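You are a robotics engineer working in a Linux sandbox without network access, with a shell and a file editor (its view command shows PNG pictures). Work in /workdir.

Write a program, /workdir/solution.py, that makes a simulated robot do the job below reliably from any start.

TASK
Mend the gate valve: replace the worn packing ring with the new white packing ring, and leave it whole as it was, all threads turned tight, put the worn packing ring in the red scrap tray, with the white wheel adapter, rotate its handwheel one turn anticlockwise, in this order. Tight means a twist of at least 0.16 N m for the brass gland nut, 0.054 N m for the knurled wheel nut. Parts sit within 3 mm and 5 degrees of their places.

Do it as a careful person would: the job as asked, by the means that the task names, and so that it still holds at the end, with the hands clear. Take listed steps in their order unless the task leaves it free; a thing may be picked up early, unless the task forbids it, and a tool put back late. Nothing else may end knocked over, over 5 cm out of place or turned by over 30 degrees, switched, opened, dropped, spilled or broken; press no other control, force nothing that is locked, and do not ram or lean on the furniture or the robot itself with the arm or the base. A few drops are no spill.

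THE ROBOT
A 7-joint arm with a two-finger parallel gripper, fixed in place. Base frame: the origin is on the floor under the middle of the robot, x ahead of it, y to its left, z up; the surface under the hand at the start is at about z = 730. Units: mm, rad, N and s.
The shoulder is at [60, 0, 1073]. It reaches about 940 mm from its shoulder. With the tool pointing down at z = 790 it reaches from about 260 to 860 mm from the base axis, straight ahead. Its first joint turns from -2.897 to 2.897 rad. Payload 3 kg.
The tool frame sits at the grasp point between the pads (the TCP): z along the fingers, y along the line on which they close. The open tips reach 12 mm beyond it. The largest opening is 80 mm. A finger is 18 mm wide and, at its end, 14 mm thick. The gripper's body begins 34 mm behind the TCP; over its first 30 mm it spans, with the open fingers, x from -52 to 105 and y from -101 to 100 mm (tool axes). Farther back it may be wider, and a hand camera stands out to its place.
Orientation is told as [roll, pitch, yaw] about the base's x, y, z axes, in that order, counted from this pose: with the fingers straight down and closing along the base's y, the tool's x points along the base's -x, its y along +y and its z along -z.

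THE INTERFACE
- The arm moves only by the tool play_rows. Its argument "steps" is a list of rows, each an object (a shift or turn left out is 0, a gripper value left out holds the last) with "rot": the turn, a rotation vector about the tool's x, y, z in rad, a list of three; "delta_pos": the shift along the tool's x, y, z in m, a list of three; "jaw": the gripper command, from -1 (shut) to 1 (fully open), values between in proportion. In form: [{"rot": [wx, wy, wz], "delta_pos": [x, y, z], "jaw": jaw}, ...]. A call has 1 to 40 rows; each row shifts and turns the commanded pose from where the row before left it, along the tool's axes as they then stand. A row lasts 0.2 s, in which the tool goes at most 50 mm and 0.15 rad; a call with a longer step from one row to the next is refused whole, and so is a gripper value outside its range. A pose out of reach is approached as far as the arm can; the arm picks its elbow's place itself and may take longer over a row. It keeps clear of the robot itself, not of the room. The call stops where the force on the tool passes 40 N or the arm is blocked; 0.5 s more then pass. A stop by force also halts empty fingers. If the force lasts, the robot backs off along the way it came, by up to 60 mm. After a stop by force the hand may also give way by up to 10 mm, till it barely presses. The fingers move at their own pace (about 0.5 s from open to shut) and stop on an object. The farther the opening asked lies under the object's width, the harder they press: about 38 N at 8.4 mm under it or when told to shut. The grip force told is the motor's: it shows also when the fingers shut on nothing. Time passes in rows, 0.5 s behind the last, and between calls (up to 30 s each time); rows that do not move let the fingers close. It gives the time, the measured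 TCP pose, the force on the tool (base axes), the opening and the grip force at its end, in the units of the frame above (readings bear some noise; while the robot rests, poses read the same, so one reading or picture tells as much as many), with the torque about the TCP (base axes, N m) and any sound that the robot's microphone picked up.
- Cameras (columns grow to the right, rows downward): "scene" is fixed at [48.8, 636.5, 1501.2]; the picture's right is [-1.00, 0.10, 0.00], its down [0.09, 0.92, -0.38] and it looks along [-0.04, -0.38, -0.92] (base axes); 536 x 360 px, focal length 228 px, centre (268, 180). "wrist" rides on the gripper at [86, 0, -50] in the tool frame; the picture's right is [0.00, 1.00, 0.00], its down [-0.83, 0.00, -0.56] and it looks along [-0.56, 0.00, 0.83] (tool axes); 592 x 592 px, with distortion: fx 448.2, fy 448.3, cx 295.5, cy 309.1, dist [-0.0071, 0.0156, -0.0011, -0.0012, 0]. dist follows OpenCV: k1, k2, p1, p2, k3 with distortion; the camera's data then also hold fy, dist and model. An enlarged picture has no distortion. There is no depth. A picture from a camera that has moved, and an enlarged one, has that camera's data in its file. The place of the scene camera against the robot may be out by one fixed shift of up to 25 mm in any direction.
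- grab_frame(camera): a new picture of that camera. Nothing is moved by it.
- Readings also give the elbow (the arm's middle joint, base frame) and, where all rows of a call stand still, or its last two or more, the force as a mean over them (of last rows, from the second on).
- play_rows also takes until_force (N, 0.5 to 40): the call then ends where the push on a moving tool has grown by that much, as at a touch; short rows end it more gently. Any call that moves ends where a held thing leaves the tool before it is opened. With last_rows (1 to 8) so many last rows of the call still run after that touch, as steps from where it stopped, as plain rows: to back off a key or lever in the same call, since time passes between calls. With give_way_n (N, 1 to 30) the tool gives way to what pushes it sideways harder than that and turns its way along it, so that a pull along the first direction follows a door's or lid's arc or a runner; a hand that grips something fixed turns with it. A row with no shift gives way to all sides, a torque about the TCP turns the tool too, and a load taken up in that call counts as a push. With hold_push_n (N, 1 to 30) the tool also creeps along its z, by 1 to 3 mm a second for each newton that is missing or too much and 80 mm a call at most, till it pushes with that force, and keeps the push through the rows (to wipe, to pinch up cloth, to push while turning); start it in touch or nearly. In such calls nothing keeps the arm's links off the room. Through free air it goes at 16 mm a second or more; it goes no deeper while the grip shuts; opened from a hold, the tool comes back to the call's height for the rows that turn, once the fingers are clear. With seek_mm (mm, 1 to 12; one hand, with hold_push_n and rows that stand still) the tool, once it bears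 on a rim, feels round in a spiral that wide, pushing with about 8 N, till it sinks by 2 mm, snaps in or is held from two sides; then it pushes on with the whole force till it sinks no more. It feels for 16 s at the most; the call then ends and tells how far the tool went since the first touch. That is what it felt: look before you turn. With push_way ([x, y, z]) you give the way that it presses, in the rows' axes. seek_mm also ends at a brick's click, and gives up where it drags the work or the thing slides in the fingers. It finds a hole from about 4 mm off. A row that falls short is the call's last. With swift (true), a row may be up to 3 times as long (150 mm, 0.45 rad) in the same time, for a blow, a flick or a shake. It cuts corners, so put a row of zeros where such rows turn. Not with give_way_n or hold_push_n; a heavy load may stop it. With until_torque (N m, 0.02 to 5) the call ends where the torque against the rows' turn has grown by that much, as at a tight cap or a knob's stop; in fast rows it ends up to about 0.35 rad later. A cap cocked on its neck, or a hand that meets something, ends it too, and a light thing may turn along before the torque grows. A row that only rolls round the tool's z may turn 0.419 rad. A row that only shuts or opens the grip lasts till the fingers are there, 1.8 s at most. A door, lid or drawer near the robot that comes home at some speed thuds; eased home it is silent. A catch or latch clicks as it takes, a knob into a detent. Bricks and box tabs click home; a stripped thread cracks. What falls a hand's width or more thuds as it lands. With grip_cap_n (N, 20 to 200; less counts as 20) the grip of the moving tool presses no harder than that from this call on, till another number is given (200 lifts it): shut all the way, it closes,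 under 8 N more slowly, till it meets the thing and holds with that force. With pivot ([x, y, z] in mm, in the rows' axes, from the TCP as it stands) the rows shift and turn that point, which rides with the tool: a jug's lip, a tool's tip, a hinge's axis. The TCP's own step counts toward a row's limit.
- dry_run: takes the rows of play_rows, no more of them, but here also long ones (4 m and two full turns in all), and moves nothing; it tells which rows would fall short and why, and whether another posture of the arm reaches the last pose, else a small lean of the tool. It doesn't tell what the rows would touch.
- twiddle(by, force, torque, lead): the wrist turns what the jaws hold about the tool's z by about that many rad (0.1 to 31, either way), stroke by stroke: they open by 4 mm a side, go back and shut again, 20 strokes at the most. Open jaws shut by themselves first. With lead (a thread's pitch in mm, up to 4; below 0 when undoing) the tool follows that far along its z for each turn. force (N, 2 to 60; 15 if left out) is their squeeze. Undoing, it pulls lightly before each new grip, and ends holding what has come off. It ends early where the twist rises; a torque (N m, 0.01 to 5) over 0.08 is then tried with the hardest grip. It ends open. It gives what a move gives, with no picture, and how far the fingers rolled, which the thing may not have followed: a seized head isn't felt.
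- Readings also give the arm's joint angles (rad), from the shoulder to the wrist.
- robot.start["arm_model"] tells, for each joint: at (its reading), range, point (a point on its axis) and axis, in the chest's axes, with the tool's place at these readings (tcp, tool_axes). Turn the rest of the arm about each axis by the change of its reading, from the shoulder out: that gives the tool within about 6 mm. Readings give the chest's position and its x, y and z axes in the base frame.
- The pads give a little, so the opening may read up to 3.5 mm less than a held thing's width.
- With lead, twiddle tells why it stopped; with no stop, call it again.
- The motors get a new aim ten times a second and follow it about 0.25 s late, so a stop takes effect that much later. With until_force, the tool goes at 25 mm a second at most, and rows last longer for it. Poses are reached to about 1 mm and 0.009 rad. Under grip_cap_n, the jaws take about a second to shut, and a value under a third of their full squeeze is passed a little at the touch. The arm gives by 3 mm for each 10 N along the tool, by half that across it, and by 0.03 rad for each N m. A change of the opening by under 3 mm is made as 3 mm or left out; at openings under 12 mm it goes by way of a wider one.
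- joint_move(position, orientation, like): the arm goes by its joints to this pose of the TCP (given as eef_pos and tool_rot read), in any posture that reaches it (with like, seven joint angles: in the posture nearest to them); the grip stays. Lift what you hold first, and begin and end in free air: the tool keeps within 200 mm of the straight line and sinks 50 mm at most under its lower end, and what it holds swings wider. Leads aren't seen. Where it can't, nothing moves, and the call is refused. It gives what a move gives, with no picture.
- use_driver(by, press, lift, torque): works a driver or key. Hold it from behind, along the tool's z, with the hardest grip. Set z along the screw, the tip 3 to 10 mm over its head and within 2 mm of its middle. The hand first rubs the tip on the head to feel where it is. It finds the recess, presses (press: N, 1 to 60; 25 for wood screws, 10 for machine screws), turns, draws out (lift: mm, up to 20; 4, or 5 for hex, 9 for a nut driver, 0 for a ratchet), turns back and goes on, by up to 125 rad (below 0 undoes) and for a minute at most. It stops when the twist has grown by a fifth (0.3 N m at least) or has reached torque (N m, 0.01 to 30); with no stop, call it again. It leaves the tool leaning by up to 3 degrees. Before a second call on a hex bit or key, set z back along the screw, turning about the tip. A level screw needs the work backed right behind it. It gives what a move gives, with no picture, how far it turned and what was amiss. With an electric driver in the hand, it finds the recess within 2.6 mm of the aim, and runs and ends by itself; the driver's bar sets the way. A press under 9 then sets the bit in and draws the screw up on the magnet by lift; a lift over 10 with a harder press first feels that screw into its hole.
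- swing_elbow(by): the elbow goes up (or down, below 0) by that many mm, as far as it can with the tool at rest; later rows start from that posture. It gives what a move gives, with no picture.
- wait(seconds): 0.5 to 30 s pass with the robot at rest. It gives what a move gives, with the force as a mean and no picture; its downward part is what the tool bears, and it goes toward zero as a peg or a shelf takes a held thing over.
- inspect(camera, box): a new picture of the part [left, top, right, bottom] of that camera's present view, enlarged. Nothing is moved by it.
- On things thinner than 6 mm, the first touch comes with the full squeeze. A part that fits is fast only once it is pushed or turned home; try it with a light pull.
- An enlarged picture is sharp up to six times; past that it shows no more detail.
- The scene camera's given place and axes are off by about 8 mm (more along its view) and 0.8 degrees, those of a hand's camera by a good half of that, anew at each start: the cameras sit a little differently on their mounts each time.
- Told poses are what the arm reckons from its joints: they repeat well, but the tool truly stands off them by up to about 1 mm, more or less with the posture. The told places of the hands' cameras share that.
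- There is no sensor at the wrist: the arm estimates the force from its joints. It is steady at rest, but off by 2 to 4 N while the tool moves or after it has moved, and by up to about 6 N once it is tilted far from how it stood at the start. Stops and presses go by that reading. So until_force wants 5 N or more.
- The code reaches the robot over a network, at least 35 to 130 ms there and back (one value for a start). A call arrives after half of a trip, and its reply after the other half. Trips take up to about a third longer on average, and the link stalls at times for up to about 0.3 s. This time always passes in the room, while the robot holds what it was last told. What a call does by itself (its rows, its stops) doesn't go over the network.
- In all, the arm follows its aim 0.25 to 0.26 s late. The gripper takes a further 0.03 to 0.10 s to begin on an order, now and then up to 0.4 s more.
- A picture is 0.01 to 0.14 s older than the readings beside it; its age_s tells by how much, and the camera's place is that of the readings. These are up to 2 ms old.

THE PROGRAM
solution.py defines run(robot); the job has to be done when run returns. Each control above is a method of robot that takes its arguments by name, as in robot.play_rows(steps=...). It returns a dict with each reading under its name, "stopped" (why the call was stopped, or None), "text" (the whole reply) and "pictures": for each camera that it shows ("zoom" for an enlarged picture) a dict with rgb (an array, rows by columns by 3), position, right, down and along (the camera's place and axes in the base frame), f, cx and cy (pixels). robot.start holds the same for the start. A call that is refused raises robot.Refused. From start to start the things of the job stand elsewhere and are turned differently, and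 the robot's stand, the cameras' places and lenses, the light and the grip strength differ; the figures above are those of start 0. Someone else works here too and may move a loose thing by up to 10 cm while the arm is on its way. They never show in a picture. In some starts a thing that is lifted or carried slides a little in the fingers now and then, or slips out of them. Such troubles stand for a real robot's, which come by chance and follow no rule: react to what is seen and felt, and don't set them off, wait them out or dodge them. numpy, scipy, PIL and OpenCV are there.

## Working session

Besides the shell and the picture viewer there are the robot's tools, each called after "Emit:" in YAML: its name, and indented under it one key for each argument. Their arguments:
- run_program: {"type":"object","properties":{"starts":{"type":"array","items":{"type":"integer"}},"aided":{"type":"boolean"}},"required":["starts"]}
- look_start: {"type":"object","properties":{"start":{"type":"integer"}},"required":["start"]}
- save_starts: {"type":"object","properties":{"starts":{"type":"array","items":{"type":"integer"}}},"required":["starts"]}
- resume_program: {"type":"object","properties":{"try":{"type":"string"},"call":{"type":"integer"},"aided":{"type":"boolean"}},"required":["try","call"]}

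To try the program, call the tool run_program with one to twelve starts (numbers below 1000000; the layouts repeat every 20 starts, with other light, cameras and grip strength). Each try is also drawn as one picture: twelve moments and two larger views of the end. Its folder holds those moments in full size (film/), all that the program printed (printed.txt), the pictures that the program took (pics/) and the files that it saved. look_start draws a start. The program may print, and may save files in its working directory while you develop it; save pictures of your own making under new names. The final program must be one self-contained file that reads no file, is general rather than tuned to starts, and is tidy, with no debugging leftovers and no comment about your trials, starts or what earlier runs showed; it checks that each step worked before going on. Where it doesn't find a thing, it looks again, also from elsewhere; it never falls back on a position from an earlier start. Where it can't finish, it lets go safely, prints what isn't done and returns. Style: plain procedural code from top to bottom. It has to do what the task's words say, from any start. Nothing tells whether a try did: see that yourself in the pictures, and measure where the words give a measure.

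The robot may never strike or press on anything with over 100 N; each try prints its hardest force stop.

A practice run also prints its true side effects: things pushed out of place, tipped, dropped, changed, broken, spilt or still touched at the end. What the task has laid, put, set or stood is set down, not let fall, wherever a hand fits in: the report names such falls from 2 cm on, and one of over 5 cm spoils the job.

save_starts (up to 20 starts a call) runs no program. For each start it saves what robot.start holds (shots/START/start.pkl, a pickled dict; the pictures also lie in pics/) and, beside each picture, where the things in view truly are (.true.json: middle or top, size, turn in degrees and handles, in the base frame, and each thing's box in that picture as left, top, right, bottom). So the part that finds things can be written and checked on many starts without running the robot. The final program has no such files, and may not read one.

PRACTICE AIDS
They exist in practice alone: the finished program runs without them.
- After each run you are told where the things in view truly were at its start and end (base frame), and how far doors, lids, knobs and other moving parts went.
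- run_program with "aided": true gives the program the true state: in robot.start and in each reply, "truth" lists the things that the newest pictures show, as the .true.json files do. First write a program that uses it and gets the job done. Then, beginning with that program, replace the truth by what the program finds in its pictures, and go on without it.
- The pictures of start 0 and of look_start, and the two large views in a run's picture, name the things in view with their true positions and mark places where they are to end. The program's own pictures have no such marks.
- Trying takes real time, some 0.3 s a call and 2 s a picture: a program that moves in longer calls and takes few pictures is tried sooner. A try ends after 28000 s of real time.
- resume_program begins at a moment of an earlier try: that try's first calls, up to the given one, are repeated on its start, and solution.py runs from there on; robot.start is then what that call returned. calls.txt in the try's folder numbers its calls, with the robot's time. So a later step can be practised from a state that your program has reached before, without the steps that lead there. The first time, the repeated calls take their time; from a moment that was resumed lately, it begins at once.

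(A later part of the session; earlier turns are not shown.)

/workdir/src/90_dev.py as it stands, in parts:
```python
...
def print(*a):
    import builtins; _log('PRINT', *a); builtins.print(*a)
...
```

```bash
cd /workdir && cat src/40_look.py
```

```text
# ---------------------------------------------------------------- looking

def picture_axes(picture):
    return Rotation.from_matrix(np.c_[picture["right"], picture["down"], picture["along"]]).as_matrix()


def camera(job, told_axes, picture):
    """The camera's pose, corrected for how it sits on its mount."""
    return dict(at=job.at + told_axes @ job.mount[:3], told_axes=told_axes,
                axes=told_axes @ Rotation.from_rotvec(job.mount[3:]).as_matrix(),
                f=picture["f"], centre=np.array([picture["cx"], picture["cy"]]), white=job.white)


def look(job, points=None):
    """A view from the wrist camera, enlarged round the points if there are any."""
    if points is None:
        picture = job.robot.grab_frame(camera="wrist")["pictures"]["wrist"]
    else:
        pixels = project(camera(job, job.axes @ job.lens_axes, job.lens), points)
        frame = np.array(job.lens["rgb"].shape[1::-1])
        side = int(np.clip(np.ptp(pixels, axis=0).max(), frame.min() / 6, frame.min()))
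        left, top = np.clip((pixels.min(0) + pixels.max(0) - side) / 2, 0, frame - side).astype(int).tolist()
        picture = job.robot.inspect(camera="wrist", box=[left, top, left + side, top + side])["pictures"]["zoom"]
    rgb = np.ascontiguousarray(picture["rgb"])
    if picture.get("dist") is not None:
        ideal = np.array([[picture["f"], 0, picture["cx"]], [0, picture["f"], picture["cy"]], [0, 0, 1]])
        real = ideal.copy()
        real[1, 1] = picture["fy"]
        maps = cv2.initUndistortRectifyMap(real, np.array(picture["dist"], float), None, ideal,
                                           rgb.shape[1::-1], cv2.CV_32FC1)
        rgb = cv2.remap(rgb, *maps, cv2.INTER_CUBIC, borderMode=cv2.BORDER_REPLICATE)
    return dict(camera(job, picture_axes(picture), picture), rgb=rgb, shown=np.ones(rgb.shape[:2], np.uint8))


def sight(job, thing, at, axes, shift, lean=0.0, turn=0.1):
    """Looks for a thing near a pose; if it is there, notes its pose and returns the view."""
    side, up = thing.radius + shift[0] + 1, shift[2] + 1
    view = look(job, at + box((-side, -side, -thing.height - up), (side, side, up)))
    if thing.mounted and at[2] < job.bench + STEM_TIP:
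        girth = circle(2.4 if thing is job.wheel else 4.2, 0, 24)[:, :3]
        hide(view, np.vstack([at + girth, over(job, at, STEM_TIP) + 0.7 * girth]))
    span = [*shift, lean, lean, turn if thing.symmetry else 0]
    found, turned, thing.score = match(view, thing.outline, at, span, axes, thing.grain)
    if thing.score < SURE:
        return None
    if thing.name == job.wheel.name:
        twins = turned @ spin(np.array([[0], [TAU / 6], [-TAU / 6]]))
        field = edge_field(view, max(0.9, 0.6 * thing.grain * view["f"] / np.linalg.norm(found - view["at"])))
        scores = agreement(view, field, thing.outline, np.tile(found, (3, 1)), twins)
        turned, thing.score = twins[scores.argmax()], scores.max()
    thing.at, thing.axes = found, turned
    return view


def sight_on_bench(job, thing, at, axes, shift, turn=0.1):
    view = sight(job, thing, at, axes, shift, turn=turn)
    share = 0.05 if thing.radius > 20 else 0.02
    if view and abs(thing.at[2] - job.bench - thing.height) < share * np.linalg.norm(thing.at - view["at"]):
        thing.at = on_plane(view, project(view, thing.at), job.bench + thing.height)
    return view


def sight_on_stem(job, thing):
    """Tells whether a part is on the stem, in its place or higher, and notes its pose."""
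    seat = over(job, job.valve, thing.seat)
    spare = (STEM_TIP + thing.height - thing.seat) / 2
    for turn in (0.0, 1.2, -1.2):
        hover(job, job.valve, bearing(job, job.valve) + turn)
        axes, doubt = spin(heading(thing.axes)), 0.55 * thing.symmetry
        view = (sight(job, thing, seat + UP * thing.rest / 2, axes, (1.5, 1.5, 3 + thing.rest / 2), turn=doubt)
                or sight(job, thing, seat + UP * spare, axes, (2.5, 2.5, spare), 0.25, doubt))
        if view:
            ray = thing.at - view["at"]
            thing.at = view["at"] + ray * ((seat - view["at"])[:2] @ ray[:2]) / (ray[:2] @ ray[:2])
            return True
    return False


def sight_in_hand(job):
    """Tells whether the held thing is seen, and notes how it sits in the fingers."""
    thing = job.held
    view = (sight(job, thing, thing.at, thing.axes, (3, 3, 5), 0.12, 0.06)
            or sight(job, thing, thing.at, thing.axes, (8, 8, 8), 0.6, 0.3))
    remember_hold(job)
    return view is not None


def loose_things(job):
    things = (job.nut, job.wheel, job.gland, job.collar, job.worn, job.new, job.adapter, job.tray)
    return [t for t in things if t.at is not None and not t.mounted and t is not job.held]


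def overlook(job, points=None):
    """A view without the open fingers."""
    view = look(job, points)
    for side in (1, -1):
        hide(view, job.at + box((-14, 35 * side, PALM - 30), (14, 80 * side, 15)) @ job.axes.T)
    return view


def could_lie(job, thing):
    """Whether the thing as seen rests on the plate or near the bench top, clear of the pipe and of unknown things."""
    along, across, _ = abs((thing.at - job.valve) @ job.plate.axes)
    floor = thing.at[2] - thing.height - job.bench
    if apart(job.clutter, thing.at).min(initial=np.inf) < 10:
        return False
    if along < 200 and across < 45:
        return across > 16 and abs(floor - job.plate.height) < 9
    return -9 < floor < 26


def pick_out(job, thing, view, centre, reach, colour):
    """Finds a thing in a wide view and confirms it in an enlarged one."""
    others = [t for t in loose_things(job) if t.name not in (thing.name, job.tray.name)]
    others.append(SimpleNamespace(at=job.valve, radius=20))
    last = thing.at
    for at, axes in proposals(view, thing, centre, reach, colour, others):
        near = sight_on_bench(job, thing, at, axes, (14, 14, 12), turn=0.6 if thing.down else 0.25)
        if near and thing.finish in (None, finish_of(near, thing)):
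            alone = all(apart(thing.at, other.at) > other.radius for other in others)
            if alone and could_lie(job, thing) and thing.score > SURE + 0.06 * (not thing.down):
                return True
    thing.at = last
    return False


def how_it_lies(job, thing, seen):
    """Of a thing and its fallen forms, the one that best fits a close view of where one of them was seen."""
    forms = (thing, *thing.fallen)
    floor, axes = seen.at - UP * seen.height, seen.axes
    pose = bench_grip(job, seen)
    if clearance(job.strangers, over(job, pose.at, TRAVEL), hand(heading(pose.axes)), 80) < NO_ROOM:
        return None
    hover(job, pose.at, heading(pose.axes))
    doubt = max(6, thing.radius / 2)
    for form in forms:
        turn = 0.3 if form.symmetry == seen.symmetry < TAU else form.symmetry / 2
        sight_on_bench(job, form, floor + UP * form.height, axes, (doubt, doubt, 5), turn)
    best = max(forms, key=lambda form: form.score)
    return best if best.score > SURE + 0.1 and could_lie(job, best) else None


def spot(job, thing):
    """Looks for a thing round its last known place, then over the whole bench; returns it as it lies."""
    last = thing.at
    open_to(job, 80)
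    places = [job.valve + job.plate.axes @ [along, across, 0]
              for along, across in product(range(-400, 401, 200), (-90, 120))]
    places.sort(key=lambda place: apart(place, last))
    for centre, turn in [(last, 0.0), (last, 1.5), *product(places, [0.0]), *product(places, [1.5])]:
        yaw = bearing(job, centre) + turn
        station = within_reach(job, over(job, centre - 45 * spin(yaw)[:, 0], OVERVIEW - 15))
        reach = 105 + thing.radius
        travel(job, station, hand(yaw))
        view = overlook(job, over(job, centre, thing.height) + box((-reach, -reach, 0), (reach, reach, 0)))
        for pipe in fixtures(job)[1:3]:
            hide(view, np.vstack([pipe, pipe - UP * 32]))
        for form in (thing, *thing.fallen):
            travel(job, station, hand(yaw))
            if pick_out(job, form, view, over(job, centre, form.height + 6), reach + 30, form.colour):
                found = how_it_lies(job, thing, form) if thing.fallen else thing
                if found:
                    thing.at, thing.mounted = found.at, False
                    return found
    thing.at = last
    raise Mishap(f"the {thing.name} is nowhere to be seen")


# ---------------------------------------------------------------- getting to know the place

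def find_valve(job):
    """Sweeps the bench for the red handwheel with its nut on top."""
    start = bearing(job, job.at)
    for radius, swing in product((400, 560), (0, 0.55, -0.55, 1.1, -1.1, 1.65, -1.65)):
        yaw = np.clip(start + swing, -1.9, 1.9)
        travel(job, over(job, job.shoulder + radius * spin(yaw)[:, 0], OVERVIEW + 20), hand(yaw))
        view = look(job)
        centre = over(job, job.at + 80 * spin(yaw)[:, 0], job.crown.seat)
        for at, axes in proposals(view, job.crown, centre, 220, "red", []):
            if sight(job, job.crown, at, axes, (18, 18, 16), turn=0.3):
                job.valve = job.crown.at
                travel(job, over(job, job.valve, 240), hand(bearing(job, job.valve)))
                if sight(job, job.nut, over(job, job.valve, job.nut.seat), np.eye(3), (14, 14, 10)):
                    return
    raise Mishap("the valve is nowhere to be seen")


def solve_mount(job, sightings, told_mount):
    """Fits the camera's mount and the place of the nut to all sightings of the nut."""
    def errors(x):
        rows = []
        for at, told_axes, seen in sightings:
            axes = told_axes @ Rotation.from_rotvec(x[3:6] / 100).as_matrix()
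            q = (x[6:9] - at - told_axes @ x[:3]) @ axes
            rows.append([*(q[:2] * seen[2] / q[2] - seen[:2]), 0.2 * (q[2] - seen[2] * (1 + x[9] / 100))])
        return np.array(rows)

    def with_priors(x):
        return np.r_[errors(x).ravel(), (x[:3] - told_mount[:3]) / 35, x[3:6] / 8,
                     (x[8] - BENCH - job.nut.seat) / 6, x[9] / 3]

    guess = np.r_[job.mount[:3], job.mount[3:] * 100, job.nut.at, 0]
    x = least_squares(with_priors, guess, loss="soft_l1", f_scale=0.3).x
    job.mount, job.nut.at = np.r_[x[:3], x[3:6] / 100], x[6:9]
    return np.median(np.linalg.norm(errors(x), axis=1))


def calibrate(job):
    """Views the wheel nut from all sides: that gives the stem's axis and the camera's mount."""
    sightings, told_mount, error = [], job.mount.copy(), np.inf
    stations = [(0, 100, 0, 0), (1.5, 30, 0, 0), (3.0, 100, 35, 0), (3.0, 28, 0, 0), (1.5, 60, -30, 0),
                (0, 50, 0, 0.35), (0, 45, 25, -0.3), (-1.5, 28, 0, 0), (-1.5, 120, -40, 0), (0, 28, 0, 0)]
    for turn, height, aside, lean in stations:
        yaw = bearing(job, job.nut.at) + turn
        go(job, job.nut.at + spin(yaw) @ [0, aside, height], hand(yaw, lean))
        guess, doubt = job.nut.at, 14 if len(sightings) < 3 else 5
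        view = sight(job, job.nut, guess, np.eye(3), (doubt, doubt, 0.7 * doubt))
        if view:
            sightings.append((job.at, view["told_axes"], (job.nut.at - view["at"]) @ view["axes"]))
            error = solve_mount(job, sightings, told_mount)
    if len(sightings) < 7 or error > 0.45:
        job.mount = told_mount
        raise Mishap("the views of the valve do not agree")
    job.valve, job.bench = job.nut.at, job.nut.at[2] - job.nut.seat
    for part in (job.nut, job.wheel, job.gland, job.collar, job.worn):
        part.at, part.mounted = over(job, job.valve, part.seat), True


def find_plate(job):
    """The base plate gives the run of the pipe and the camera's idea of white."""
    plate = job.plate
    travel(job, over(job, job.valve, OVERVIEW), hand(bearing(job, job.valve)))
    view = look(job)
    plate.at = over(job, job.valve, plate.height)
    across = spin(bearing(job, job.valve) - TAU / 4)
    _, plate.axes, score = match(view, plate.outline, plate.at, [0, 0, 0, 0, 0, TAU / 4], across, plate.grain)
    if score < 0.3:
        raise Mishap("the base plate is not seen")
    patches = plate.at + np.array(list(product(range(-150, 151, 6), (-36, -30, 30, 36), [0]))) @ plate.axes.T
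    patches = patches[sample(view, view["rgb"].max(2), patches) > 0]
    job.white = np.array([np.median(sample(view, tint, patches)) for tint in np.moveaxis(tints(view), 2, 0)])


def survey(job):
    """Finds the loose things and maps the bare bench and what else stands on it."""
    open_to(job, 80)
    wanted = [(job.adapter, "pale", 60), (job.tray, "red", 26), (job.new, "blue", 22)]
    wanted = [entry for entry in wanted if not entry[0].mounted]
    stations = [(0, -70, 0), (260, -70, 0), (-260, -70, 0), (480, -40, 0), (-450, -40, 0),
                (150, 120, 3.0), (-150, 120, 3.0), (0, 60, 1.5), (0, 60, -1.5)]
    views = []
    for along, across, turn in stations:
        if len(views) >= 3 and not wanted:
            break
        at = within_reach(job, over(job, job.valve + job.plate.axes @ [along, across, 0], OVERVIEW))
        yaw = bearing(job, at) + turn if turn else heading(job.plate.axes) + TAU / 4
        travel(job, at, hand(yaw))
        view = overlook(job)
        views.append(view)
        middle = at + 100 * spin(yaw)[:, 0]
        wanted = [(thing, colour, top) for thing, colour, top in wanted
                  if not pick_out(job, thing, view, over(job, middle, top), 240, colour)]
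    for thing, _, _ in wanted:
        if thing.at is None:
            raise Mishap(f"the {thing.name} is nowhere to be seen")
    map_bench(job, views)


def map_bench(job, views):
    """Marks how far each place is from anything but wood, and lists the unknown obstacles."""
    cells = lattice(over(job, job.valve, 0), 640, 5)
    wood, other = np.zeros((2, len(cells)), bool)
    for view in views:
        for points in [*(bulk(job, thing, 10) for thing in loose_things(job)), *fixtures(job, 10)]:
            hide(view, np.vstack([points, points * [1, 1, 0] + UP * job.bench]))
        bare = coloured(view, "wood")
        wood |= sample(view, view["shown"] & bare, cells) > 0
        other |= sample(view, view["shown"] & ~bare, cells) > 0
    side = round(len(cells) ** 0.5)
    wood = cv2.medianBlur(wood.reshape(side, side).astype(np.uint8), 3)
    other = cv2.morphologyEx(other.reshape(side, side) & (1 - wood), cv2.MORPH_OPEN, np.ones((3, 3)))
    rim = cells[(other > cv2.erode(other, np.ones((3, 3)))).ravel()]
    towards = rim[:, None] + np.linspace(0, 1, 60)[:, None] * (job.shoulder - rim[:, None])
    column, row = np.moveaxis(np.clip(np.round((towards - cells[0])[..., :2] / 5), 0, side - 1).astype(int), 2, 0)
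    on_bench = wood[row, column].sum(1) > 3
    job.clutter, job.strangers = cells[other.ravel() > 0], rim[on_bench] + UP * 300
    job.cells, job.elbow_room = cells, 5 * cv2.distanceTransform(wood, cv2.DIST_L2, 5).ravel()


# ---------------------------------------------------------------- room for the hand

def bulk(job, thing, margin=0.0):
    """Points round the top of a loose thing."""
    if thing is job.tray:
        edge = polygon(rectangle(110 + 2 * margin, 90 + 2 * margin), 0, 12)
    elif thing is job.new and thing.at[2] > job.bench + 15:
        edge = circle(thing.radius + 4 * margin, 0, 24)
    else:
        edge = circle(thing.radius + margin, 0, 24)
    return thing.at + edge[:, :3] @ spin(heading(thing.axes)).T


def fixtures(job, margin=0.0):
    """Points round the tops of the base plate, the pipe, the valve's body, its stem and the parts on that."""
    blocks = [(400, 90, job.plate.height, 40), (370, 28, 54, 40), (72, 36, 58, 8)]
    rods = [(19, 82), (9, 92), (4, STEM_TIP)]
    rods += [(part.radius, part.seat + 2) for part in (job.gland, job.wheel, job.nut) if part.mounted]
    edges = [polygon(rectangle(length + 2 * margin, width + 2 * margin), z, count) for length, width, z, count in blocks]
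    edges += [circle(radius + margin, z, 16) for radius, z in rods]
    return [over(job, job.valve, 0) + edge[:, :3] @ job.plate.axes.T for edge in edges]


def obstacles(job, but):
    return np.vstack([job.strangers, *fixtures(job),
                      *(bulk(job, thing) for thing in loose_things(job) if thing.name != but.name)])


def clearance(points, at, axes, opening):
    """The least gap between the hand and the columns under the points; a gap below the hand counts threefold."""
    tip, root = opening / 2 + 15, opening / 2 + 19
    members = [((-9, -tip, -8), (9, tip, FINGER_TIP)), ((-11, -root, PALM), (11, root, -8)),
               ((-52, -101, -64), (40, 101, PALM)), ((40, -28, -64), (106, 28, PALM)),
               ((-60, -60, -230), (60, 60, -64))]
    points = points[apart(points, at) < 150 + 130 * np.hypot(*axes[2, :2])] - at
    gap = 100
    for low, high in members:
        heights = box(low, high) @ axes[2]
        levels = np.c_[np.full((5, 2), np.inf), np.linspace(heights.min(), heights.max(), 5)]
        local = np.minimum(points, levels[:, None]) @ axes
        outside = np.maximum(low - local, local - high)
        gaps = np.linalg.norm(np.maximum(outside, 0) * [1, 1, 3], axis=2) + np.minimum(outside.max(2), 0)
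        gap = gaps.min(initial=gap)
    return gap


def best_grip(job, thing, places, floor, points, leans):
    """The place, axes and opening of the hand that leave it room, with the first of the leans if they can."""
    options = []
    for place, lean, spare in product(places, leans, (20, 10)):
        for yaw in yaws_for(job, place, thing):
            axes = stretch(job, place, hand(yaw, lean)) @ hand(yaw, lean)
            tips = box((-9, 0, FINGER_TIP), (9, 0, FINGER_TIP)) @ axes[2]
            at = np.r_[place[:2], max(place[2], floor + 1.3 - tips.min())] - 5 * bool(thing.tip) * spin(yaw)[:, 0]
            room = clearance(points, at, axes, thing.width + spare) if wrist_bends(job, at, axes) else -100
            off = np.arcsin(axes[2, 0]) - leans[0]
            awkward = 150 * abs(axes[2, 1]) + 40 * abs(off) + 260 * max(0, -off - 0.01) + (20 - spare)
            awkward += 200 * sum(abs(wrap(yaw - other)) < 0.3 for other in thing.shunned)
            awkward += 100 * (thing.symmetry == TAU and abs(wrap(yaw - heading(thing.axes))) > 1)
            merit = min(room, 18) - 100 * np.clip(3 - room, 0, 6) - 1000 * (room < NO_ROOM) - awkward
            options.append(SimpleNamespace(at=at, axes=axes, opening=thing.width + spare, room=room, merit=merit))
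    return max(options, key=lambda option: round(option.merit, 1))


def bench_grip(job, thing):
    shifts = (0, 10, -10, 20, -20) if thing is job.adapter else (0,)
    places = [thing.at + thing.axes @ [shift, 0, thing.hold] for shift in shifts]
    return best_grip(job, thing, places, thing.at[2] - thing.height, obstacles(job, thing), thing.leans)


def parking_place(job, thing, lean):
    """A near patch of bare bench with a free way to it and room for the hand, and a yaw for the hand."""
    points = obstacles(job, thing)
    radius = apart(job.cells, job.shoulder)
    good = (job.elbow_room > thing.radius + 32) & (radius > 360) & (radius < 720)
    places = job.cells[good][::3]
    across = job.plate.axes[:, 1]
    gate = job.valve + np.outer(np.copysign(GATE + thing.radius, (places - job.valve) @ across), across)
    cost = apart(places, gate)
    ways = gate + np.linspace(0, 1, 30)[:, None, None] * (places - gate)
    for other in loose_things(job):
        cost += 150 * (apart(ways, other.at).min(0) < other.radius + thing.radius + 5)
        cost[apart(places, other.at) < other.radius + thing.radius + 48] = np.inf
    if thing.down:
        tall = points[points[:, 2] > job.bench + 35]
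        cost += 5 * np.maximum(0, 135 - apart(places[:, None], tall).min(1))
        cost += 5 * np.maximum(0, 540 - apart(places, job.shoulder))
    places = places[np.argsort(cost)[:np.isfinite(cost).sum()]]
    for room, turns in ((25, (0, 0.5, -0.5)), (15, (0, 0.4, -0.4, 0.8, -0.8, 1.3, -1.3, 2.0, 2.8))):
        for place, turn in product(places[:1500], turns):
            axes = hand(bearing(job, place) + turn, lean)
            at = place + UP * (thing.height + thing.hold)
            if reaches(job, at, axes) and clearance(points, at, axes, thing.width + 20) > room:
                return place, heading(axes)
    raise Mishap(f"there is no room to set the {thing.name} down")
```

```bash
cd /workdir && cat tmp/lg.sh; cat tmp/e9.py; grep -n "no room" -B14 runs/043_start3/log.txt | cut -c1-200 | head -70
```

```text
#!/bin/bash
# usage: lg.sh rundir from-pattern [to-pattern]
sed -n "/$2/,${3:+/}${3:-\$}${3:+/}p" /workdir/runs/$1*/log.txt | grep "^\[" | grep -v "^\[[0-9]*\] \(park\|set_down\|lift_off\|turn_missing\)" | sed "s/rpy/r/; s/play_rows//; s/stopped in row/row/; s/the force on the tool changed by as much.*/F/; s/or is held from two.*//; s/span \[[^]]*\] [0-9.]*s//; s/('STEM', 0.0)//g; s/('STEM', -0.0)//g; s/  */ /g; s/'//g" | cut -c1-${W:-260}

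def state(job, part):
    hover(job, part.at, bearing(job, part.at), 120); look(job)
    k = [n for n, v in vars(job).items() if v is part][0]
    t = [x.get('tilt') for x in _TR if _KEY[k] in x['name'] and 'centre' in x]
    return k, t and t[0]
_tip = tip_over; _N = [0]
def tip_over(job, form):
    _N[0] += 1; return _tip(job, form)
def right(job, part):
    before = state(job, part); _N[0] = 0; t = job.reading['time']
    _log('STEP right', part.name)
    ok = _carry(job, 'right', search, part)
    print(*before, '->', state(job, part)[1], 'tips', _N[0], '%.0f s' % (job.reading['time'] - t)); return ok
def extra(job):
    get_bearings(job)
    rng = np.random.default_rng(int(job.robot.start['pictures']['wrist']['rgb'].sum()))
    a = job.adapter
    for k in range(4):
        try:
            fetch(job, a); a.down = True
            place = find_room(job, 1.2); a.down = False
            yaw = heading(job.aim_axes)
            go(job, job.aim, hand(yaw, rng.uniform(.9, 1.35)) @ spin(rng.uniform(-.5, .5)))
            go(job, over(job, place, rng.uniform(110, 160)))
            open_to(job, 80); note(job, job.robot.wait(seconds=2)); rise(job); go(job, job.aim, hand(yaw))
            a.at, a.axes = over(job, a.at, 60), np.eye(3)
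        except (Mishap, job.robot.Refused) as e:
            print('SETUP', str(e)[:70]); a.down = False; recover(job)
        if not right(job, a): return
    print('tidy', _carry(job, 'tidy', tidy_up, a))
def _carry(job, name, step, *things):
    for _ in range(3):
        try:
            step(job, *things); return True
        except (Mishap, job.robot.Refused) as mishap:
            print(f"  {str(mishap)[:64]}."); recover(job)
            if 'nowhere' in str(mishap): break
    return False
54-[81] tip_over wheel adapter
55-[81] fetch wheel adapter
56-[81] grip [ 528.16 -375.5   782.14] wrist 0.00 lean -0.30 roll -0.00 open 92 room 78.0
57-[84] match adapter/down  score 0.95 [ 533.01 -379.13  788.85] d [ 0.95 -0.5  -1.29] rpy [0. 0. 0.] span [8. 4. 0.] 0.3s ('TRUE', [532.0, -379.0], [730.0, 790.0], 159.0, 180)
58-[86] match adapter/down  score 0.88 [ 533.   -379.28  790.05] d [ 0.53 -0.58 -0.09] rpy [0. 0. 0.] span [3. 3. 0.] 0.3s ('TRUE', [532.0, -379.0], [730.0, 790.0], 159.0, 180)
59-[90]     play_rows {'grip_cap_n': 200} t 115.8 [528.8, -376.0, 782.0] [0.002, -0.298, -0.677] F [1.0, 0.1, 1.5] Tz 0.01 w 71.1     stop: 
60-[92] place [589.96 200.53 730.14] [-219.18  146.24] r 567 wrist 0.00 lean 0.90 0.1s
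61-[94] place [ 404.96 -414.47  730.14] [394.77 -42.22] r 539 wrist 0.00 lean 0.90 0.0s
62-[96] place [594.96 250.53 730.14] [-269.15  151.52] r 591 wrist 0.50 lean 0.90 0.1s
63-[98] place [ 409.96 -384.47  730.14] [364.8  -37.06] r 520 wrist 0.00 lean 0.90 0.0s
64-[100] place [584.96 305.53 730.14] [-324.21  141.83] r 607 wrist -0.50 lean 0.90 0.0s
65-[102] place [569.96 325.53 730.14] [-344.29  126.94] r 605 wrist -0.50 lean 0.90 0.0s
66-[104] place [ 404.96 -359.47  730.14] [339.77 -41.91] r 498 wrist -0.00 lean 0.90 0.0s
67-[106] place [ 414.96 -334.47  730.14] [314.83 -31.77] r 488 wrist 0.00 lean 0.90 0.0s
68:[108] PRINT   there is no room to set the wheel adapter down.
69-[108] joints [-0.62  0.01 -0.13  2.43  0.    0.7   0.  ] [ 413.8 -333.2  942. ] [0.0, -0.003, -0.761] 
70-[108] recover
71-[108] park
72-[108] place [ 554.96 -309.47  730.14] [290.62 108.36] r 584 wrist 0.00 lean -0.30 0.0s
73-[110] place [709.96 290.53 730.14] [-308.5   266.74] r 712 wrist -0.00 lean -0.30 0.0s
74-[112] place [ 644.96 -359.47  730.14] [341.12 198.08] r 686 wrist 0.00 lean -0.30 0.0s
75-[114] place [689.96 320.53 730.14] [-338.61  246.91] r 707 wrist -0.00 lean -0.30 0.0s
76-[116] place [ 519.96 -404.47  730.14] [385.42  72.83] r 612 wrist -0.00 lean -0.30 0.0s
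77-[118] place [ 599.96 -434.47  730.14] [415.87 152.66] r 693 wrist 0.00 lean -0.30 0.0s
78-[120] place [ 629.96 -309.47  730.14] [291.04 183.36] r 648 wrist 0.50 lean -0.30 0.0s
79-[122] place [669.96 345.53 730.14] [-363.73  227.05] r 701 wrist 0.50 lean -0.30 0.0s
80:[124] PRINT While recovering: there is no room to set the wheel adapter down.
81-[124] park
82-[124] place [549.96 350.53 730.14] [-369.4   107.08] r 602 wrist 0.50 lean -0.30 0.0s
83-[126] place [439.96 365.53 730.14] [-385.02   -2.83] r 527 wrist 0.50 lean -0.30 0.0s
84-[128] place [404.96 355.53 730.14] [-375.22  -37.89] r 495 wrist 0.00 lean -0.30 0.0s
85-[130] place [379.96 335.53 730.14] [-355.36  -63.  ] r 464 wrist 0.00 lean -0.30 0.0s
86-[132] place [359.96 375.53 730.14] [-395.47  -82.77] r 481 wrist 0.00 lean -0.30 0.0s
87-[134] place [359.96 315.53 730.14] [-335.47  -83.11] r 435 wrist 0.00 lean -0.30 0.0s
88-[136] place [704.96 230.53 730.14] [-248.53  261.4 ] r 685 wrist -0.80 lean -0.30 0.0s
89:[138] PRINT While recovering: there is no room to set the wheel adapter down.
90-[138] unwind
91-[139]     swing_elbow {'by': 300} t 208.2 [706.5, 230.3, 942.8] [0.003, -0.002, -0.462] F [0.3, 2.0, -1.1] Tz 0.02 w 70.6    [ 0.   0.6  0.4  1.6 -0.2  1.   0.9] stop: 
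92-[141]     swing_elbow {'by': 300} t 210.9 [706.6, 230.8, 1080.4] [0.003, -0.002, -0.462] F [-0.2, 0.0, 1.2] Tz -0.02 w 70.6    [ 0.1  0.5  0.4  1.4 -0.2  1.3  0.9] stop: 
93-[143]     joint_move {'position': [568.7722064248628, 181.2528245596789, 1080.1420796112152], 'orientation': [0, 0, 0.3422987631733567], 'like': [0.3422987631733567, 0, 0, 2.1, 0, 1.1, 0]} t 214.3 
94-[143] park
95:[143] PRINT While recovering: there is no room to set the wheel adapter down.
--
171-[241] LIES adapter/down
172-[241] grip [574.24 182.   782.14] wrist 0.53 lean -0.30 roll 0.00 open 92 room 22.2
173-[241] tip_over wheel adapter
174-[241] fetch wheel adapter
175-[241] grip [574.24 182.   782.14] wrist 0.53 lean -0.30 roll 0.00 open 92 room 22.2
176-[244] match adapter/down  score 0.96 [578.08 186.29 788.78] d [ 0.62  0.48 -1.36] rpy [  0.    0.  163.8] span [8. 4. 0.] 0.3s ('TRUE', [578.0, 185.0], [730.0, 790.0], -151.0, 180)
177-[246] match adapter/down  score 0.88 [578.11 186.54 790.2 ] d [0.49 0.79 0.06] rpy [  0.    0.  163.8] span [3. 3. 0.] 0.3s ('TRUE', [578.0, 185.0], [730.0, 790.0], -151.0, 180)
178-[256]     play_rows {'grip_cap_n': 200} t 362.0 [574.3, 182.9, 781.4] [-0.005, -0.298, 0.873] F [-0.3, -0.3, -0.9] Tz 0.16 w 71.1     stop: 
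179-[258] place [ 494.96 -334.47  730.14] [315.28  48.22] r 549 wrist 0.00 lean 0.90 0.0s
180-[260] place [ 494.96 -384.47  730.14] [365.28  47.94] r 580 wrist 0.00 lean 0.90 0.0s
181-[262] place [ 474.96 -329.47  730.14] [310.16  28.25] r 530 wrist 0.00 lean 0.90 0.0s
182-[264] place [ 459.96 -319.47  730.14] [300.08  13.31] r 512 wrist 0.00 lean 0.90 0.0s
183-[266] place [ 364.96 -339.47  730.14] [319.54 -81.8 ] r 456 wrist 0.00 lean 0.90 0.0s
184-[268] place [ 364.96 -299.47  730.14] [279.54 -81.58] r 427 wrist 0.00 lean 0.90 0.0s
185:[270] PRINT   there is no room to set the wheel adapter down.
186-[270] joints [-0.67 -0.15 -0.11  2.62 -0.02  0.66  0.02] [ 366.  -300.   941.6] [0.002, -0.007, -0.773] 
187-[270] recover
188-[270] park
189:[270] PRINT While recovering: there is no room to set the wheel adapter down.
190-[270] park
191:[270] PRINT While recovering: there is no room to set the wheel adapter down.
192-[270] unwind
193-[271]     swing_elbow {'by': 300} t 376.8 [366.0, -300.2, 941.6] [0.002, -0.007, -0.775] F [-0.6, -0.3, -0.4] Tz 0.2 w 71.1    [-0.7 -0.1 -0.1  2.6 -0.   0.7  0. ] stop: 
194-[273]     swing_elbow {'by': 300} t 379.5 [365.6, -299.5, 1080.1] [0.0, -0.004, -0.775] F [-0.6, 0.4, -0.5] Tz 0.11 w 71.1    [-0.7 -0.4 -0.   2.4 -0.   1.1  0. ] stop: 
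195-[275]     joint_move {'position': [445.6375588015104, -378.10156142678363, 1080.1420796112152], 'orientation': [0, 0, -0.7756608906951136], 'like': [-0.7756608906951136, 0, 0, 2.1, 0, 1.1, 0]} t 3
196-[275] park
197:[275] PRINT While recovering: there is no room to set the wheel adapter down.
```

```bash
cd /workdir && grep -n "no room" -B14 runs/043_start13/log.txt | cut -c1-200 | head -50; ls runs/043_start13/pics | tail -20
```

```text
72-[108] match adapter/side  score 0.83 [673.55 -81.23 797.18] d [-0.62 -0.   -1.26] rpy [  0.    0.  178.7] span [8. 4. 0.] 0.6s ('TRUE', [693.0, -82.0], [706.0, 799.0], 89.0, 124)
73-[110] match adapter/side  score 0.76 [673.32 -81.96 798.86] d [-0.93 -0.72  0.42] rpy [  0.    0.  178.6] span [3. 3. 0.] 0.5s ('TRUE', [693.0, -82.0], [706.0, 799.0], 89.0, 124)
74-[117]     play_rows {'grip_cap_n': 200} t 140.9 [678.4, -81.6, 769.8] [0.003, -0.297, 3.112] F [-0.1, -0.4, 0.0] Tz 0.0 w 71.4     stop: 
75-[119] place [604.44 141.47 730.24] [307.7  -66.66] r 563 wrist -0.80 lean 1.20 0.0s
76-[121]     swing_elbow {'by': 300} t 151.7 [604.9, 140.8, 943.3] [0.002, 0.004, -0.546] F [0.4, 0.1, -1.1] Tz 0.0 w 71.4    [ 0.9  0.3 -0.7  2.1  0.2  0.8  0.6] stop: 
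77-[122] place [659.44 176.47 730.24] [321.74  -3.  ] r 625 wrist -1.30 lean 1.20 0.0s
78-[124]     swing_elbow {'by': 300} t 154.2 [659.8, 176.7, 943.4] [0.003, -0.002, -1.012] F [0.5, 0.6, -1.0] Tz -0.15 w 71.4    [ 0.8  0.4 -0.5  1.9  0.3  0.9  1.1] stop: 
79-[125] place [129.44 621.47 730.24] [-367.59  -64.26] r 625 wrist 2.00 lean 1.20 0.0s
80-[127] place [694.44 216.47 730.24] [318.11  50.03] r 670 wrist -1.30 lean 1.20 0.0s
81-[129] place [764.44 126.47 730.24] [431.28  36.08] r 716 wrist 2.80 lean 1.20 0.0s
82-[131] place [639.44 196.47 730.24] [293.45  -3.04] r 612 wrist -1.30 lean 1.20 0.0s
83-[133] place [139.44 666.47 730.24] [-392.4   -25.41] r 671 wrist 2.80 lean 1.20 0.0s
84-[135]     swing_elbow {'by': 300} t 190.6 [142.3, 668.6, 943.5] [0.002, 0.0, -2.039] F [0.4, 0.4, -1.1] Tz -0.06 w 71.4    [ 1.1  0.6  0.4  1.7 -0.3  1.  -2.6] stop: 
85-[136] place [149.44 686.47 730.24] [-399.51   -4.21] r 692 wrist 2.80 lean 1.20 0.0s
86:[138] PRINT   there is no room to set the wheel adapter down.
87-[138] joints [ 1.08  0.62  0.44  1.57 -0.3   1.01 -2.63] [152.7 688.5 943.5] [0.002, 0.0, -2.047] 
88-[138] recover
89-[138] park
90-[138] place [729.44 251.47 730.24] [318.03  99.53] r 715 wrist 0.00 lean -0.30 0.0s
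91:[140] PRINT While recovering: there is no room to set the wheel adapter down.
92-[140] park
93:[140] PRINT While recovering: there is no room to set the wheel adapter down.
94-[140] unwind
95-[141]     swing_elbow {'by': 300} t 198.9 [731.7, 251.6, 943.2] [0.0, 0.002, 0.358] F [1.1, -0.2, -0.1] Tz -0.03 w 71.4    [ 0.5  0.7 -0.2  1.5  0.1  1.  -0.1] stop: 
96-[143]     swing_elbow {'by': 300} t 201.5 [731.4, 252.0, 1081.4] [0.0, 0.002, 0.358] F [0.1, -0.1, -0.3] Tz 0.01 w 71.4    [ 0.5  0.6 -0.2  1.2  0.1  1.3 -0.1] stop: 
97-[145]     joint_move {'position': [565.2636534259198, 190.48288886814495, 1080.242547702275], 'orientation': [0, 0, 0.3601084402895536], 'like': [0.3601084402895536, 0, 0, 2.1, 0, 1.1, 0]} t 204.8 
98-[145] park
99:[145] PRINT While recovering: there is no room to set the wheel adapter down.
--
200-[272] match adapter/side  score 0.75 [571.37 192.18 796.02] d [ 1.81  2.56 -8.42] rpy [ 0.   0.  20.6] span [14. 12.  0.] 1.4s ('TRUE', [554.0, 186.0], [706.0, 799.0], -69.0, 124)
201-[272] how_it_lies wheel adapter wheel adapter
202-[272] grip [566.32 189.14 769.44] wrist 0.00 lean -0.30 roll 0.00 open 92 room 14.2
203-[274] match adapter  score 0.41 [557.02 186.6  794.68] d [-13.98  -4.3    4.43] rpy [  0.    0.  110.6] span [18.  5.  0.] 1.3s ('TRUE', [554.0, 186.0], [706.0, 799.0], -69.0, 124)
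204-[275] match adapter/down  score 0.17 [556.15 188.3  794.78] d [-14.85  -2.6    4.54] rpy [ 0.   0.  20.6] span [18.  5.  0.] 0.4s ('TRUE', [554.0, 186.0], [706.0, 799.0], -69.0, 124)
205-[276] match adapter/side  score 0.85 [571.6  192.63 797.49] d [ 0.6   1.74 -0.95] rpy [ 0.   0.  20.7] span [18.  5.  0.] 2.2s ('TRUE', [554.0, 186.0], [706.0, 799.0], -69.0, 124)
206-[276] LIES adapter/side
207-[276] grip [566.44 190.67 769.44] wrist 0.00 lean -0.30 roll -0.00 open 92 room 12.7
208-[276] tip_over wheel adapter
209-[276] fetch wheel adapter
210-[276] grip [566.44 190.67 769.44] wrist 0.00 lean -0.30 roll -0.00 open 92 room 12.7
211-[279] match adapter/side  score 0.84 [571.54 192.17 797.5 ] d [ 0.42 -0.27 -0.94] rpy [ 0.   0.  20.6] span [8. 4. 0.] 0.5s ('TRUE', [554.0, 186.0], [706.0, 799.0], -69.0, 124)
212-[281] match adapter/side  score 0.76 [571.94 193.06 797.92] d [ 0.88  1.07 -0.52] rpy [ 0.   0.  20.7] span [3. 3. 0.] 0.5s ('TRUE', [554.0, 186.0], [706.0, 799.0], -69.0, 124)
213-[289]     play_rows {'grip_cap_n': 200} t 388.8 [566.1, 190.6, 769.4] [0.002, -0.302, 0.365] F [-0.9, 0.2, 0.5] Tz 0.01 w 71.4     stop: 
214:[291] PRINT   there is no room to set the wheel adapter down.
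215-[291] joints [ 0.46  0.14 -0.09  2.46  0.06  0.24 -0.05] [565.8 190.3 915.2] [0.002, -0.302, 0.365] 
216-[291] recover
217-[291] park
218:[291] PRINT While recovering: there is no room to set the wheel adapter down.
219-[291] park
220:[291] PRINT While recovering: there is no room to set the wheel adapter down.
348_zoom.json
348_zoom.png
349_zoom.json
349_zoom.png
350_zoom.json
350_zoom.png
351_zoom.json
351_zoom.png
353_zoom.json
353_zoom.png
354_zoom.json
354_zoom.png
355_zoom.json
355_zoom.png
358_zoom.json
358_zoom.png
360_zoom.json
360_zoom.png
385_wrist.json
385_wrist.png
```

```bash
cd /workdir && python3 -c "
from PIL import Image
fs=['runs/043_start3/pics/092_wrist.png','runs/043_start3/pics/094_wrist.png','runs/043_start3/pics/110_wrist.png','runs/043_start13/pics/122_wrist.png','runs/043_start13/pics/125_wrist.png','runs/043_start13/pics/140_wrist.png']
import glob
print(sorted(glob.glob('runs/043_start3/pics/*wrist.png'))[:14]); print(sorted(glob.glob('runs/043_start13/pics/*wrist.png'))[:16])
"
```

```text
['runs/043_start3/pics/000_wrist.png', 'runs/043_start3/pics/002_wrist.png', 'runs/043_start3/pics/035_wrist.png', 'runs/043_start3/pics/037_wrist.png', 'runs/043_start3/pics/043_wrist.png', 'runs/043_start3/pics/045_wrist.png', 'runs/043_start3/pics/070_wrist.png', 'runs/043_start3/pics/082_wrist.png', 'runs/043_start3/pics/113_wrist.png', 'runs/043_start3/pics/115_wrist.png', 'runs/043_start3/pics/118_wrist.png', 'runs/043_start3/pics/120_wrist.png', 'runs/043_start3/pics/123_wrist.png', 'runs/043_start3/pics/125_wrist.png']
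['runs/043_start13/pics/000_wrist.png', 'runs/043_start13/pics/002_wrist.png', 'runs/043_start13/pics/006_wrist.png', 'runs/043_start13/pics/008_wrist.png', 'runs/043_start13/pics/041_wrist.png', 'runs/043_start13/pics/043_wrist.png', 'runs/043_start13/pics/049_wrist.png', 'runs/043_start13/pics/052_wrist.png', 'runs/043_start13/pics/078_wrist.png', 'runs/043_start13/pics/089_wrist.png', 'runs/043_start13/pics/145_wrist.png', 'runs/043_start13/pics/148_wrist.png', 'runs/043_start13/pics/151_wrist.png', 'runs/043_start13/pics/153_wrist.png', 'runs/043_start13/pics/156_wrist.png', 'runs/043_start13/pics/158_wrist.png']
```

```bash
cd /workdir && python3 -c "
from PIL import Image
fs=['runs/043_start3/pics/113_wrist.png','runs/043_start3/pics/115_wrist.png','runs/043_start3/pics/118_wrist.png','runs/043_start13/pics/145_wrist.png','runs/043_start13/pics/148_wrist.png','runs/043_start13/pics/151_wrist.png']
im=Image.new('RGB',(1200,800))
for i,f in enumerate(fs): im.paste(Image.open(f).resize((400,400)),(i%3*400,i//3*400))
im.save('tmp/a.png')
"
```

```text
(no output)
```

View /workdir/tmp/a.png

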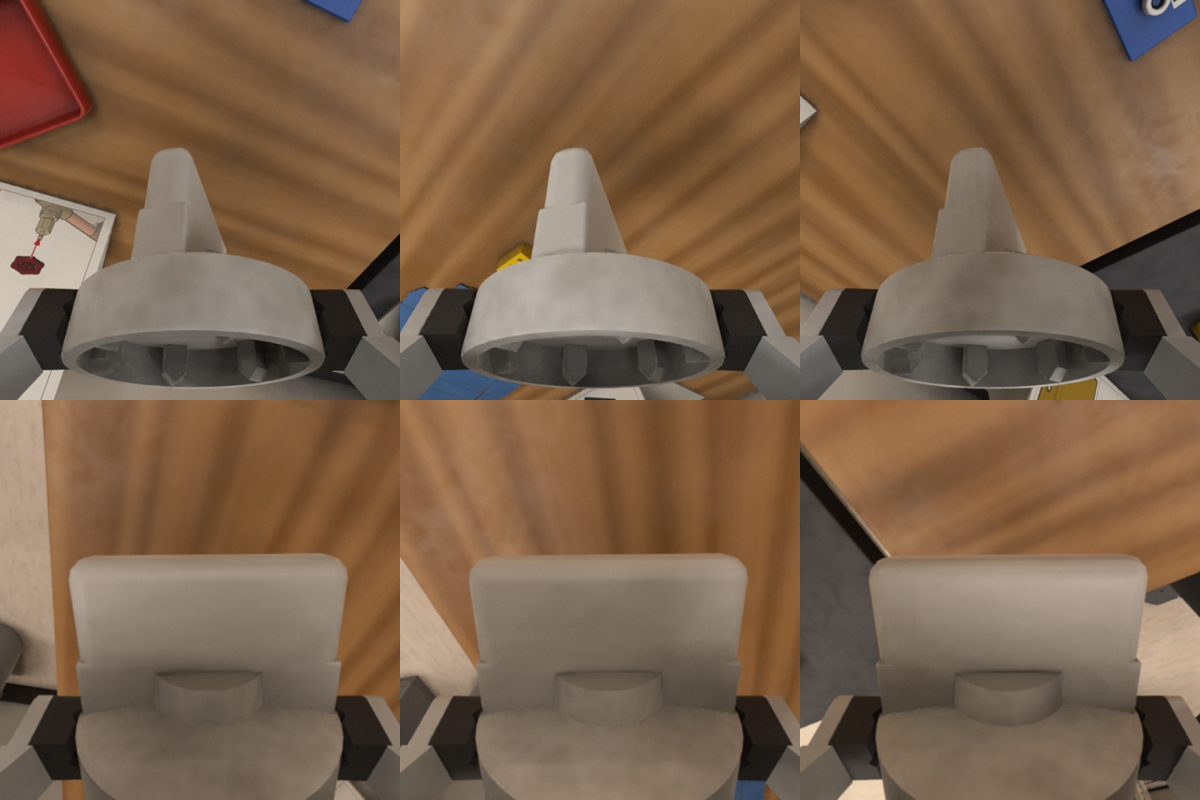

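```bash
cd /workdir && cat tmp/ed.py; grep -n "missed" -B22 -A12 runs/043_start0/log.txt | cut -c1-210 | head -60; echo; grep -n "90)" runs/043_start1/log.txt | cut -c1-220 | head -12
```

```text
def sub(f,a,b,n=1):
    s=open(f).read(); assert s.count(a)>=1,(f,a); assert n==0 or s.count(a)==n,(f,a,s.count(a)); open(f,'w').write(s.replace(a,b))
def rep(f,start,end,new):
    s=open(f).read(); i=s.index(start); j=s.index(end,i+1) if end else len(s); open(f,'w').write(s[:i]+new+s[j:])
H,V,A,K,J,D=['/workdir/src/'+n for n in('10_head.py','20_vision.py','30_arm.py','40_look.py','50_job.py','90_dev.py')]
285-[426] match adapter/side  score 0.14 [187.7  785.47 807.6 ] d [-1.68 -2.15  2.94] rpy [  0.    0.  -47.6] span [14. 12.  0.] 1.5s ('TRUE', [468.0, 613.0], [706.0, 799.0], -153.0, 124)
286-[427] match adapter/side  score 0.27 [419.93 791.97 796.96] d [ 3.05  0.84 -7.71] rpy [  0.    0.  -59.4] span [14. 12.  0.] 1.7s ('TRUE', [468.0, 613.0], [706.0, 799.0], -153.0, 124)
287-[428] match adapter/side  score 0.30 [444.55 762.37 799.44] d [-3.83 13.25 -5.23] rpy [  0.    0.  -54.2] span [14. 12.  0.] 1.6s ('TRUE', [468.0, 613.0], [706.0, 799.0], -153.0, 124)
288-[429] match adapter/side  score 0.27 [262.28 528.55 789.65] d [  9.9    6.92 -15.02] rpy [ 0.   0.  30.8] span [14. 12.  0.] 1.4s ('TRUE', [468.0, 613.0], [706.0, 799.0], -153.0, 124)
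289-[432] match adapter  score 0.54 [472.5  604.1  797.96] d [-2.3   1.21  1.49] rpy [ 0.   0.  51.2] span [14. 12.  0.] 0.7s ('TRUE', [468.0, 613.0], [706.0, 799.0], -153.0, 124)
290-[433] match adapter  score 0.17 [373.37 369.27 783.4 ] d [  4.41 -14.37 -13.06] rpy [  0.    0.  134.8] span [14. 12.  0.] 0.7s ('TRUE', [468.0, 613.0], [706.0, 799.0], -153.0, 124)
291-[434] match adapter  score 0.27 [425.57 318.78 785.9 ] d [  1.16 -11.94 -10.56] rpy [  0.    0.  134.8] span [14. 12.  0.] 0.7s ('TRUE', [468.0, 613.0], [706.0, 799.0], -153.0, 124)
292-[435] match adapter  score 0.23 [407.4  351.47 804.59] d [10.72 -4.45  8.13] rpy [  0.    0.  134.8] span [14. 12.  0.] 0.7s ('TRUE', [468.0, 613.0], [706.0, 799.0], -153.0, 124)
293-[436] match adapter/down  score 0.51 [484.55 583.4  789.32] d [-0.33  5.71 -7.14] rpy [0. 0. 0.] span [14. 12.  0.] 0.3s ('TRUE', [468.0, 613.0], [706.0, 799.0], -153.0, 124)
294-[436] how_it_lies wheel adapter wheel adapter
295-[436] grip [480.92 579.56 782.47] wrist -0.26 lean -0.30 roll 0.00 open 92 room 20.7
296-[438] match adapter  score 0.30 [478.3  601.02 788.92] d [-6.5  18.32 -1.55] rpy [ 0.  0. 80.] span [18.  5.  0.] 1.1s ('TRUE', [468.0, 613.0], [706.0, 799.0], -153.0, 124)
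297-[439] match adapter/down  score 0.30 [472.78 590.76 786.89] d [-12.03   8.07  -3.58] rpy [0. 0. 0.] span [18.  5.  0.] 0.3s ('TRUE', [468.0, 613.0], [706.0, 799.0], -153.0, 124)
298-[440] match adapter/side  score 0.81 [476.91 597.19 798.29] d [-7.9  14.49 -0.37] rpy [  0.    0.  -62.8] span [18.  5.  0.] 1.6s ('TRUE', [468.0, 613.0], [706.0, 799.0], -153.0, 124)
299-[440] LIES adapter/side
300-[440] grip [479.05 592.56 769.67] wrist 1.09 lean -0.30 roll 0.00 open 92 room -14.8
301-[440] tip_over wheel adapter
302-[440] fetch wheel adapter
303-[440] grip [476.77 597.01 769.67] wrist -0.26 lean -0.30 roll -0.00 open 120 room 10.0
304-[443] match adapter/side  score 0.81 [476.87 597.71 798.08] d [ 0.1   0.7  -0.59] rpy [  0.    0.  -62.8] span [8. 4. 0.] 0.7s ('TRUE', [468.0, 613.0], [706.0, 799.0], -153.0, 124)
305-[445] match adapter/side  score 0.72 [476.68 597.62 798.86] d [0.03 0.14 0.2 ] rpy [  0.    0.  -62.8] span [3. 3. 0.] 0.5s ('TRUE', [468.0, 613.0], [706.0, 799.0], -153.0, 124)
306-[456]     play_rows {'grip_cap_n': 200} t 535.3 [477.1, 598.2, 770.7] [0.0, -0.3, 0.7] F [0.4, -0.1, 1.5] Tz 0.03 w 17.8     stop: 
307:[457] PRINT   the grip on the wheel adapter missed.
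308-[457] joints [ 1.17  0.9  -0.22  1.64  0.2   0.34  0.18] [477.  597.7 770.3] [0.0, -0.298, 0.7] 
309-[457] recover
310-[459] search wheel adapter
311-[462] match adapter  score 0.38 [489.13 595.39 785.88] d [ -0.82   2.15 -10.59] rpy [ 0.   0.  10.9] span [14. 12.  0.] 0.7s ('TRUE', [479.0, 601.0], [706.0, 799.0], -148.0, 124)
312-[463] match adapter  score 0.40 [611.42 547.77 803.83] d [-4.53 -0.11  7.36] rpy [  0.    0.  127.3] span [14. 12.  0.] 0.7s ('TRUE', [479.0, 601.0], [706.0, 799.0], -148.0, 124)
313-[464] match adapter  score 0.40 [575.9  607.22 783.13] d [  5.31   6.43 -13.34] rpy [  0.    0.  104.5] span [14. 12.  0.] 0.6s ('TRUE', [479.0, 601.0], [706.0, 799.0], -148.0, 124)
314-[465] match adapter  score 0.16 [509.56 697.81 785.58] d [-10.63  -6.31 -10.89] rpy [ 0.   0.  15.6] span [14. 12.  0.] 0.7s ('TRUE', [479.0, 601.0], [706.0, 799.0], -148.0, 124)
315-[466] match adapter/down  score 0.34 [486.45 583.94 787.  ] d [ 6.59  3.31 -9.46] rpy [0. 0. 0.] span [14. 12.  0.] 0.3s ('TRUE', [479.0, 601.0], [706.0, 799.0], -148.0, 124)
316-[467] match adapter/down  score 0.22 [587.56 536.44 801.24] d [-3.19 -3.87  4.77] rpy [0. 0. 0.] span [14. 12.  0.] 0.3s ('TRUE', [479.0, 601.0], [706.0, 799.0], -148.0, 124)
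317-[468] match adapter/down  score 0.14 [500.06 677.4  782.01] d [ 10.12  11.09 -14.45] rpy [0. 0. 0.] span [14. 12.  0.] 0.3s ('TRUE', [479.0, 601.0], [706.0, 799.0], -148.0, 124)
318-[469] match adapter/down  score 0.17 [593.31 619.15 787.81] d [ 0.04 -1.81 -8.65] rpy [0. 0. 0.] span [14. 12.  0.] 0.3s ('TRUE', [479.0, 601.0], [706.0, 799.0], -148.0, 124)
319-[470] match adapter/side  score 0.81 [490.62 586.04 796.31] d [ 2.63  5.12 -8.35] rpy [  0.    0.  -58.5] span [14. 12.  0.] 1.4s ('TRUE', [479.0, 601.0], [706.0, 799.0], -148.0, 124)

105:[196] match adapter  score 0.32 [672.47   6.31 805.71] d [-6.21 -0.66  9.9 ] rpy [ 0.   0.  82.3] span [14. 12.  0.] 0.7s ('TRUE', [622.0, -164.0], [721.0, 809.0], 49.0, 90)
106:[197] match adapter  score 0.23 [ 614.98 -163.47  797.95] d [-0.7  -1.61  2.13] rpy [  0.    0.  129.9] span [14. 12.  0.] 0.7s ('TRUE', [622.0, -164.0], [721.0, 809.0], 49.0, 90)
107:[198] match adapter  score 0.21 [714.99 -61.12 808.09] d [-11.57  -0.05  12.27] rpy [  0.    0.  172.4] span [14. 12.  0.] 0.8s ('TRUE', [622.0, -164.0], [721.0, 809.0], 49.0, 90)
108:[199] match adapter/down  score 0.22 [668.48   9.69 804.14] d [-2.64  5.24  8.32] rpy [0. 0. 0.] span [14. 12.  0.] 0.5s ('TRUE', [622.0, -164.0], [721.0, 809.0], 49.0, 90)
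109:[200] match adapter/down  score 0.17 [ 596.22 -156.93  810.42] d [-6.86 -0.1  14.6 ] rpy [0. 0. 0.] span [14. 12.  0.] 0.3s ('TRUE', [622.0, -164.0], [721.0, 809.0], 49.0, 90)
110:[201] match adapter/side  score 0.33 [ 605.06 -149.3   798.05] d [ 1.84 -0.73 -5.97] rpy [  0.    0.  147.1] span [14. 12.  0.] 1.5s ('TRUE', [622.0, -164.0], [721.0, 809.0], 49.0, 90)
111:[202] match adapter/side  score 0.24 [678.68  -4.81 813.2 ] d [-5.04 -3.24  9.18] rpy [  0.    0.  177.5] span [14. 12.  0.] 2.0s ('TRUE', [622.0, -164.0], [721.0, 809.0], 49.0, 90)
112:[203] match adapter/side  score 0.21 [759.23   7.75 799.01] d [19.51  2.32 -5.01] rpy [  0.    0.  122.5] span [14. 12.  0.] 1.6s ('TRUE', [622.0, -164.0], [721.0, 809.0], 49.0, 90)
113:[204] match adapter/side  score 0.16 [479.32 -85.73 791.68] d [ -4.9    3.34 -12.34] rpy [   0.     0.  -168.8] span [14. 12.  0.] 1.6s ('TRUE', [622.0, -164.0], [721.0, 809.0], 49.0, 90)
114:[207] match adapter  score 0.31 [456.74 -80.57 797.64] d [-5.22  3.18  1.82] rpy [ 0.   0.  -0.1] span [14. 12.  0.] 0.7s ('TRUE', [622.0, -164.0], [721.0, 809.0], 49.0, 90)
115:[208] match adapter  score 0.26 [ 615.31 -165.58  791.81] d [ 2.15  3.85 -4.01] rpy [  0.   0. 137.] span [14. 12.  0.] 0.8s ('TRUE', [622.0, -164.0], [721.0, 809.0], 49.0, 90)
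116:[209] match adapter  score 0.28 [721.66 -80.25 789.73] d [-7.42  6.02 -6.09] rpy [  0.    0.  169.7] span [14. 12.  0.] 0.8s ('TRUE', [622.0, -164.0], [721.0, 809.0], 49.0, 90)
```

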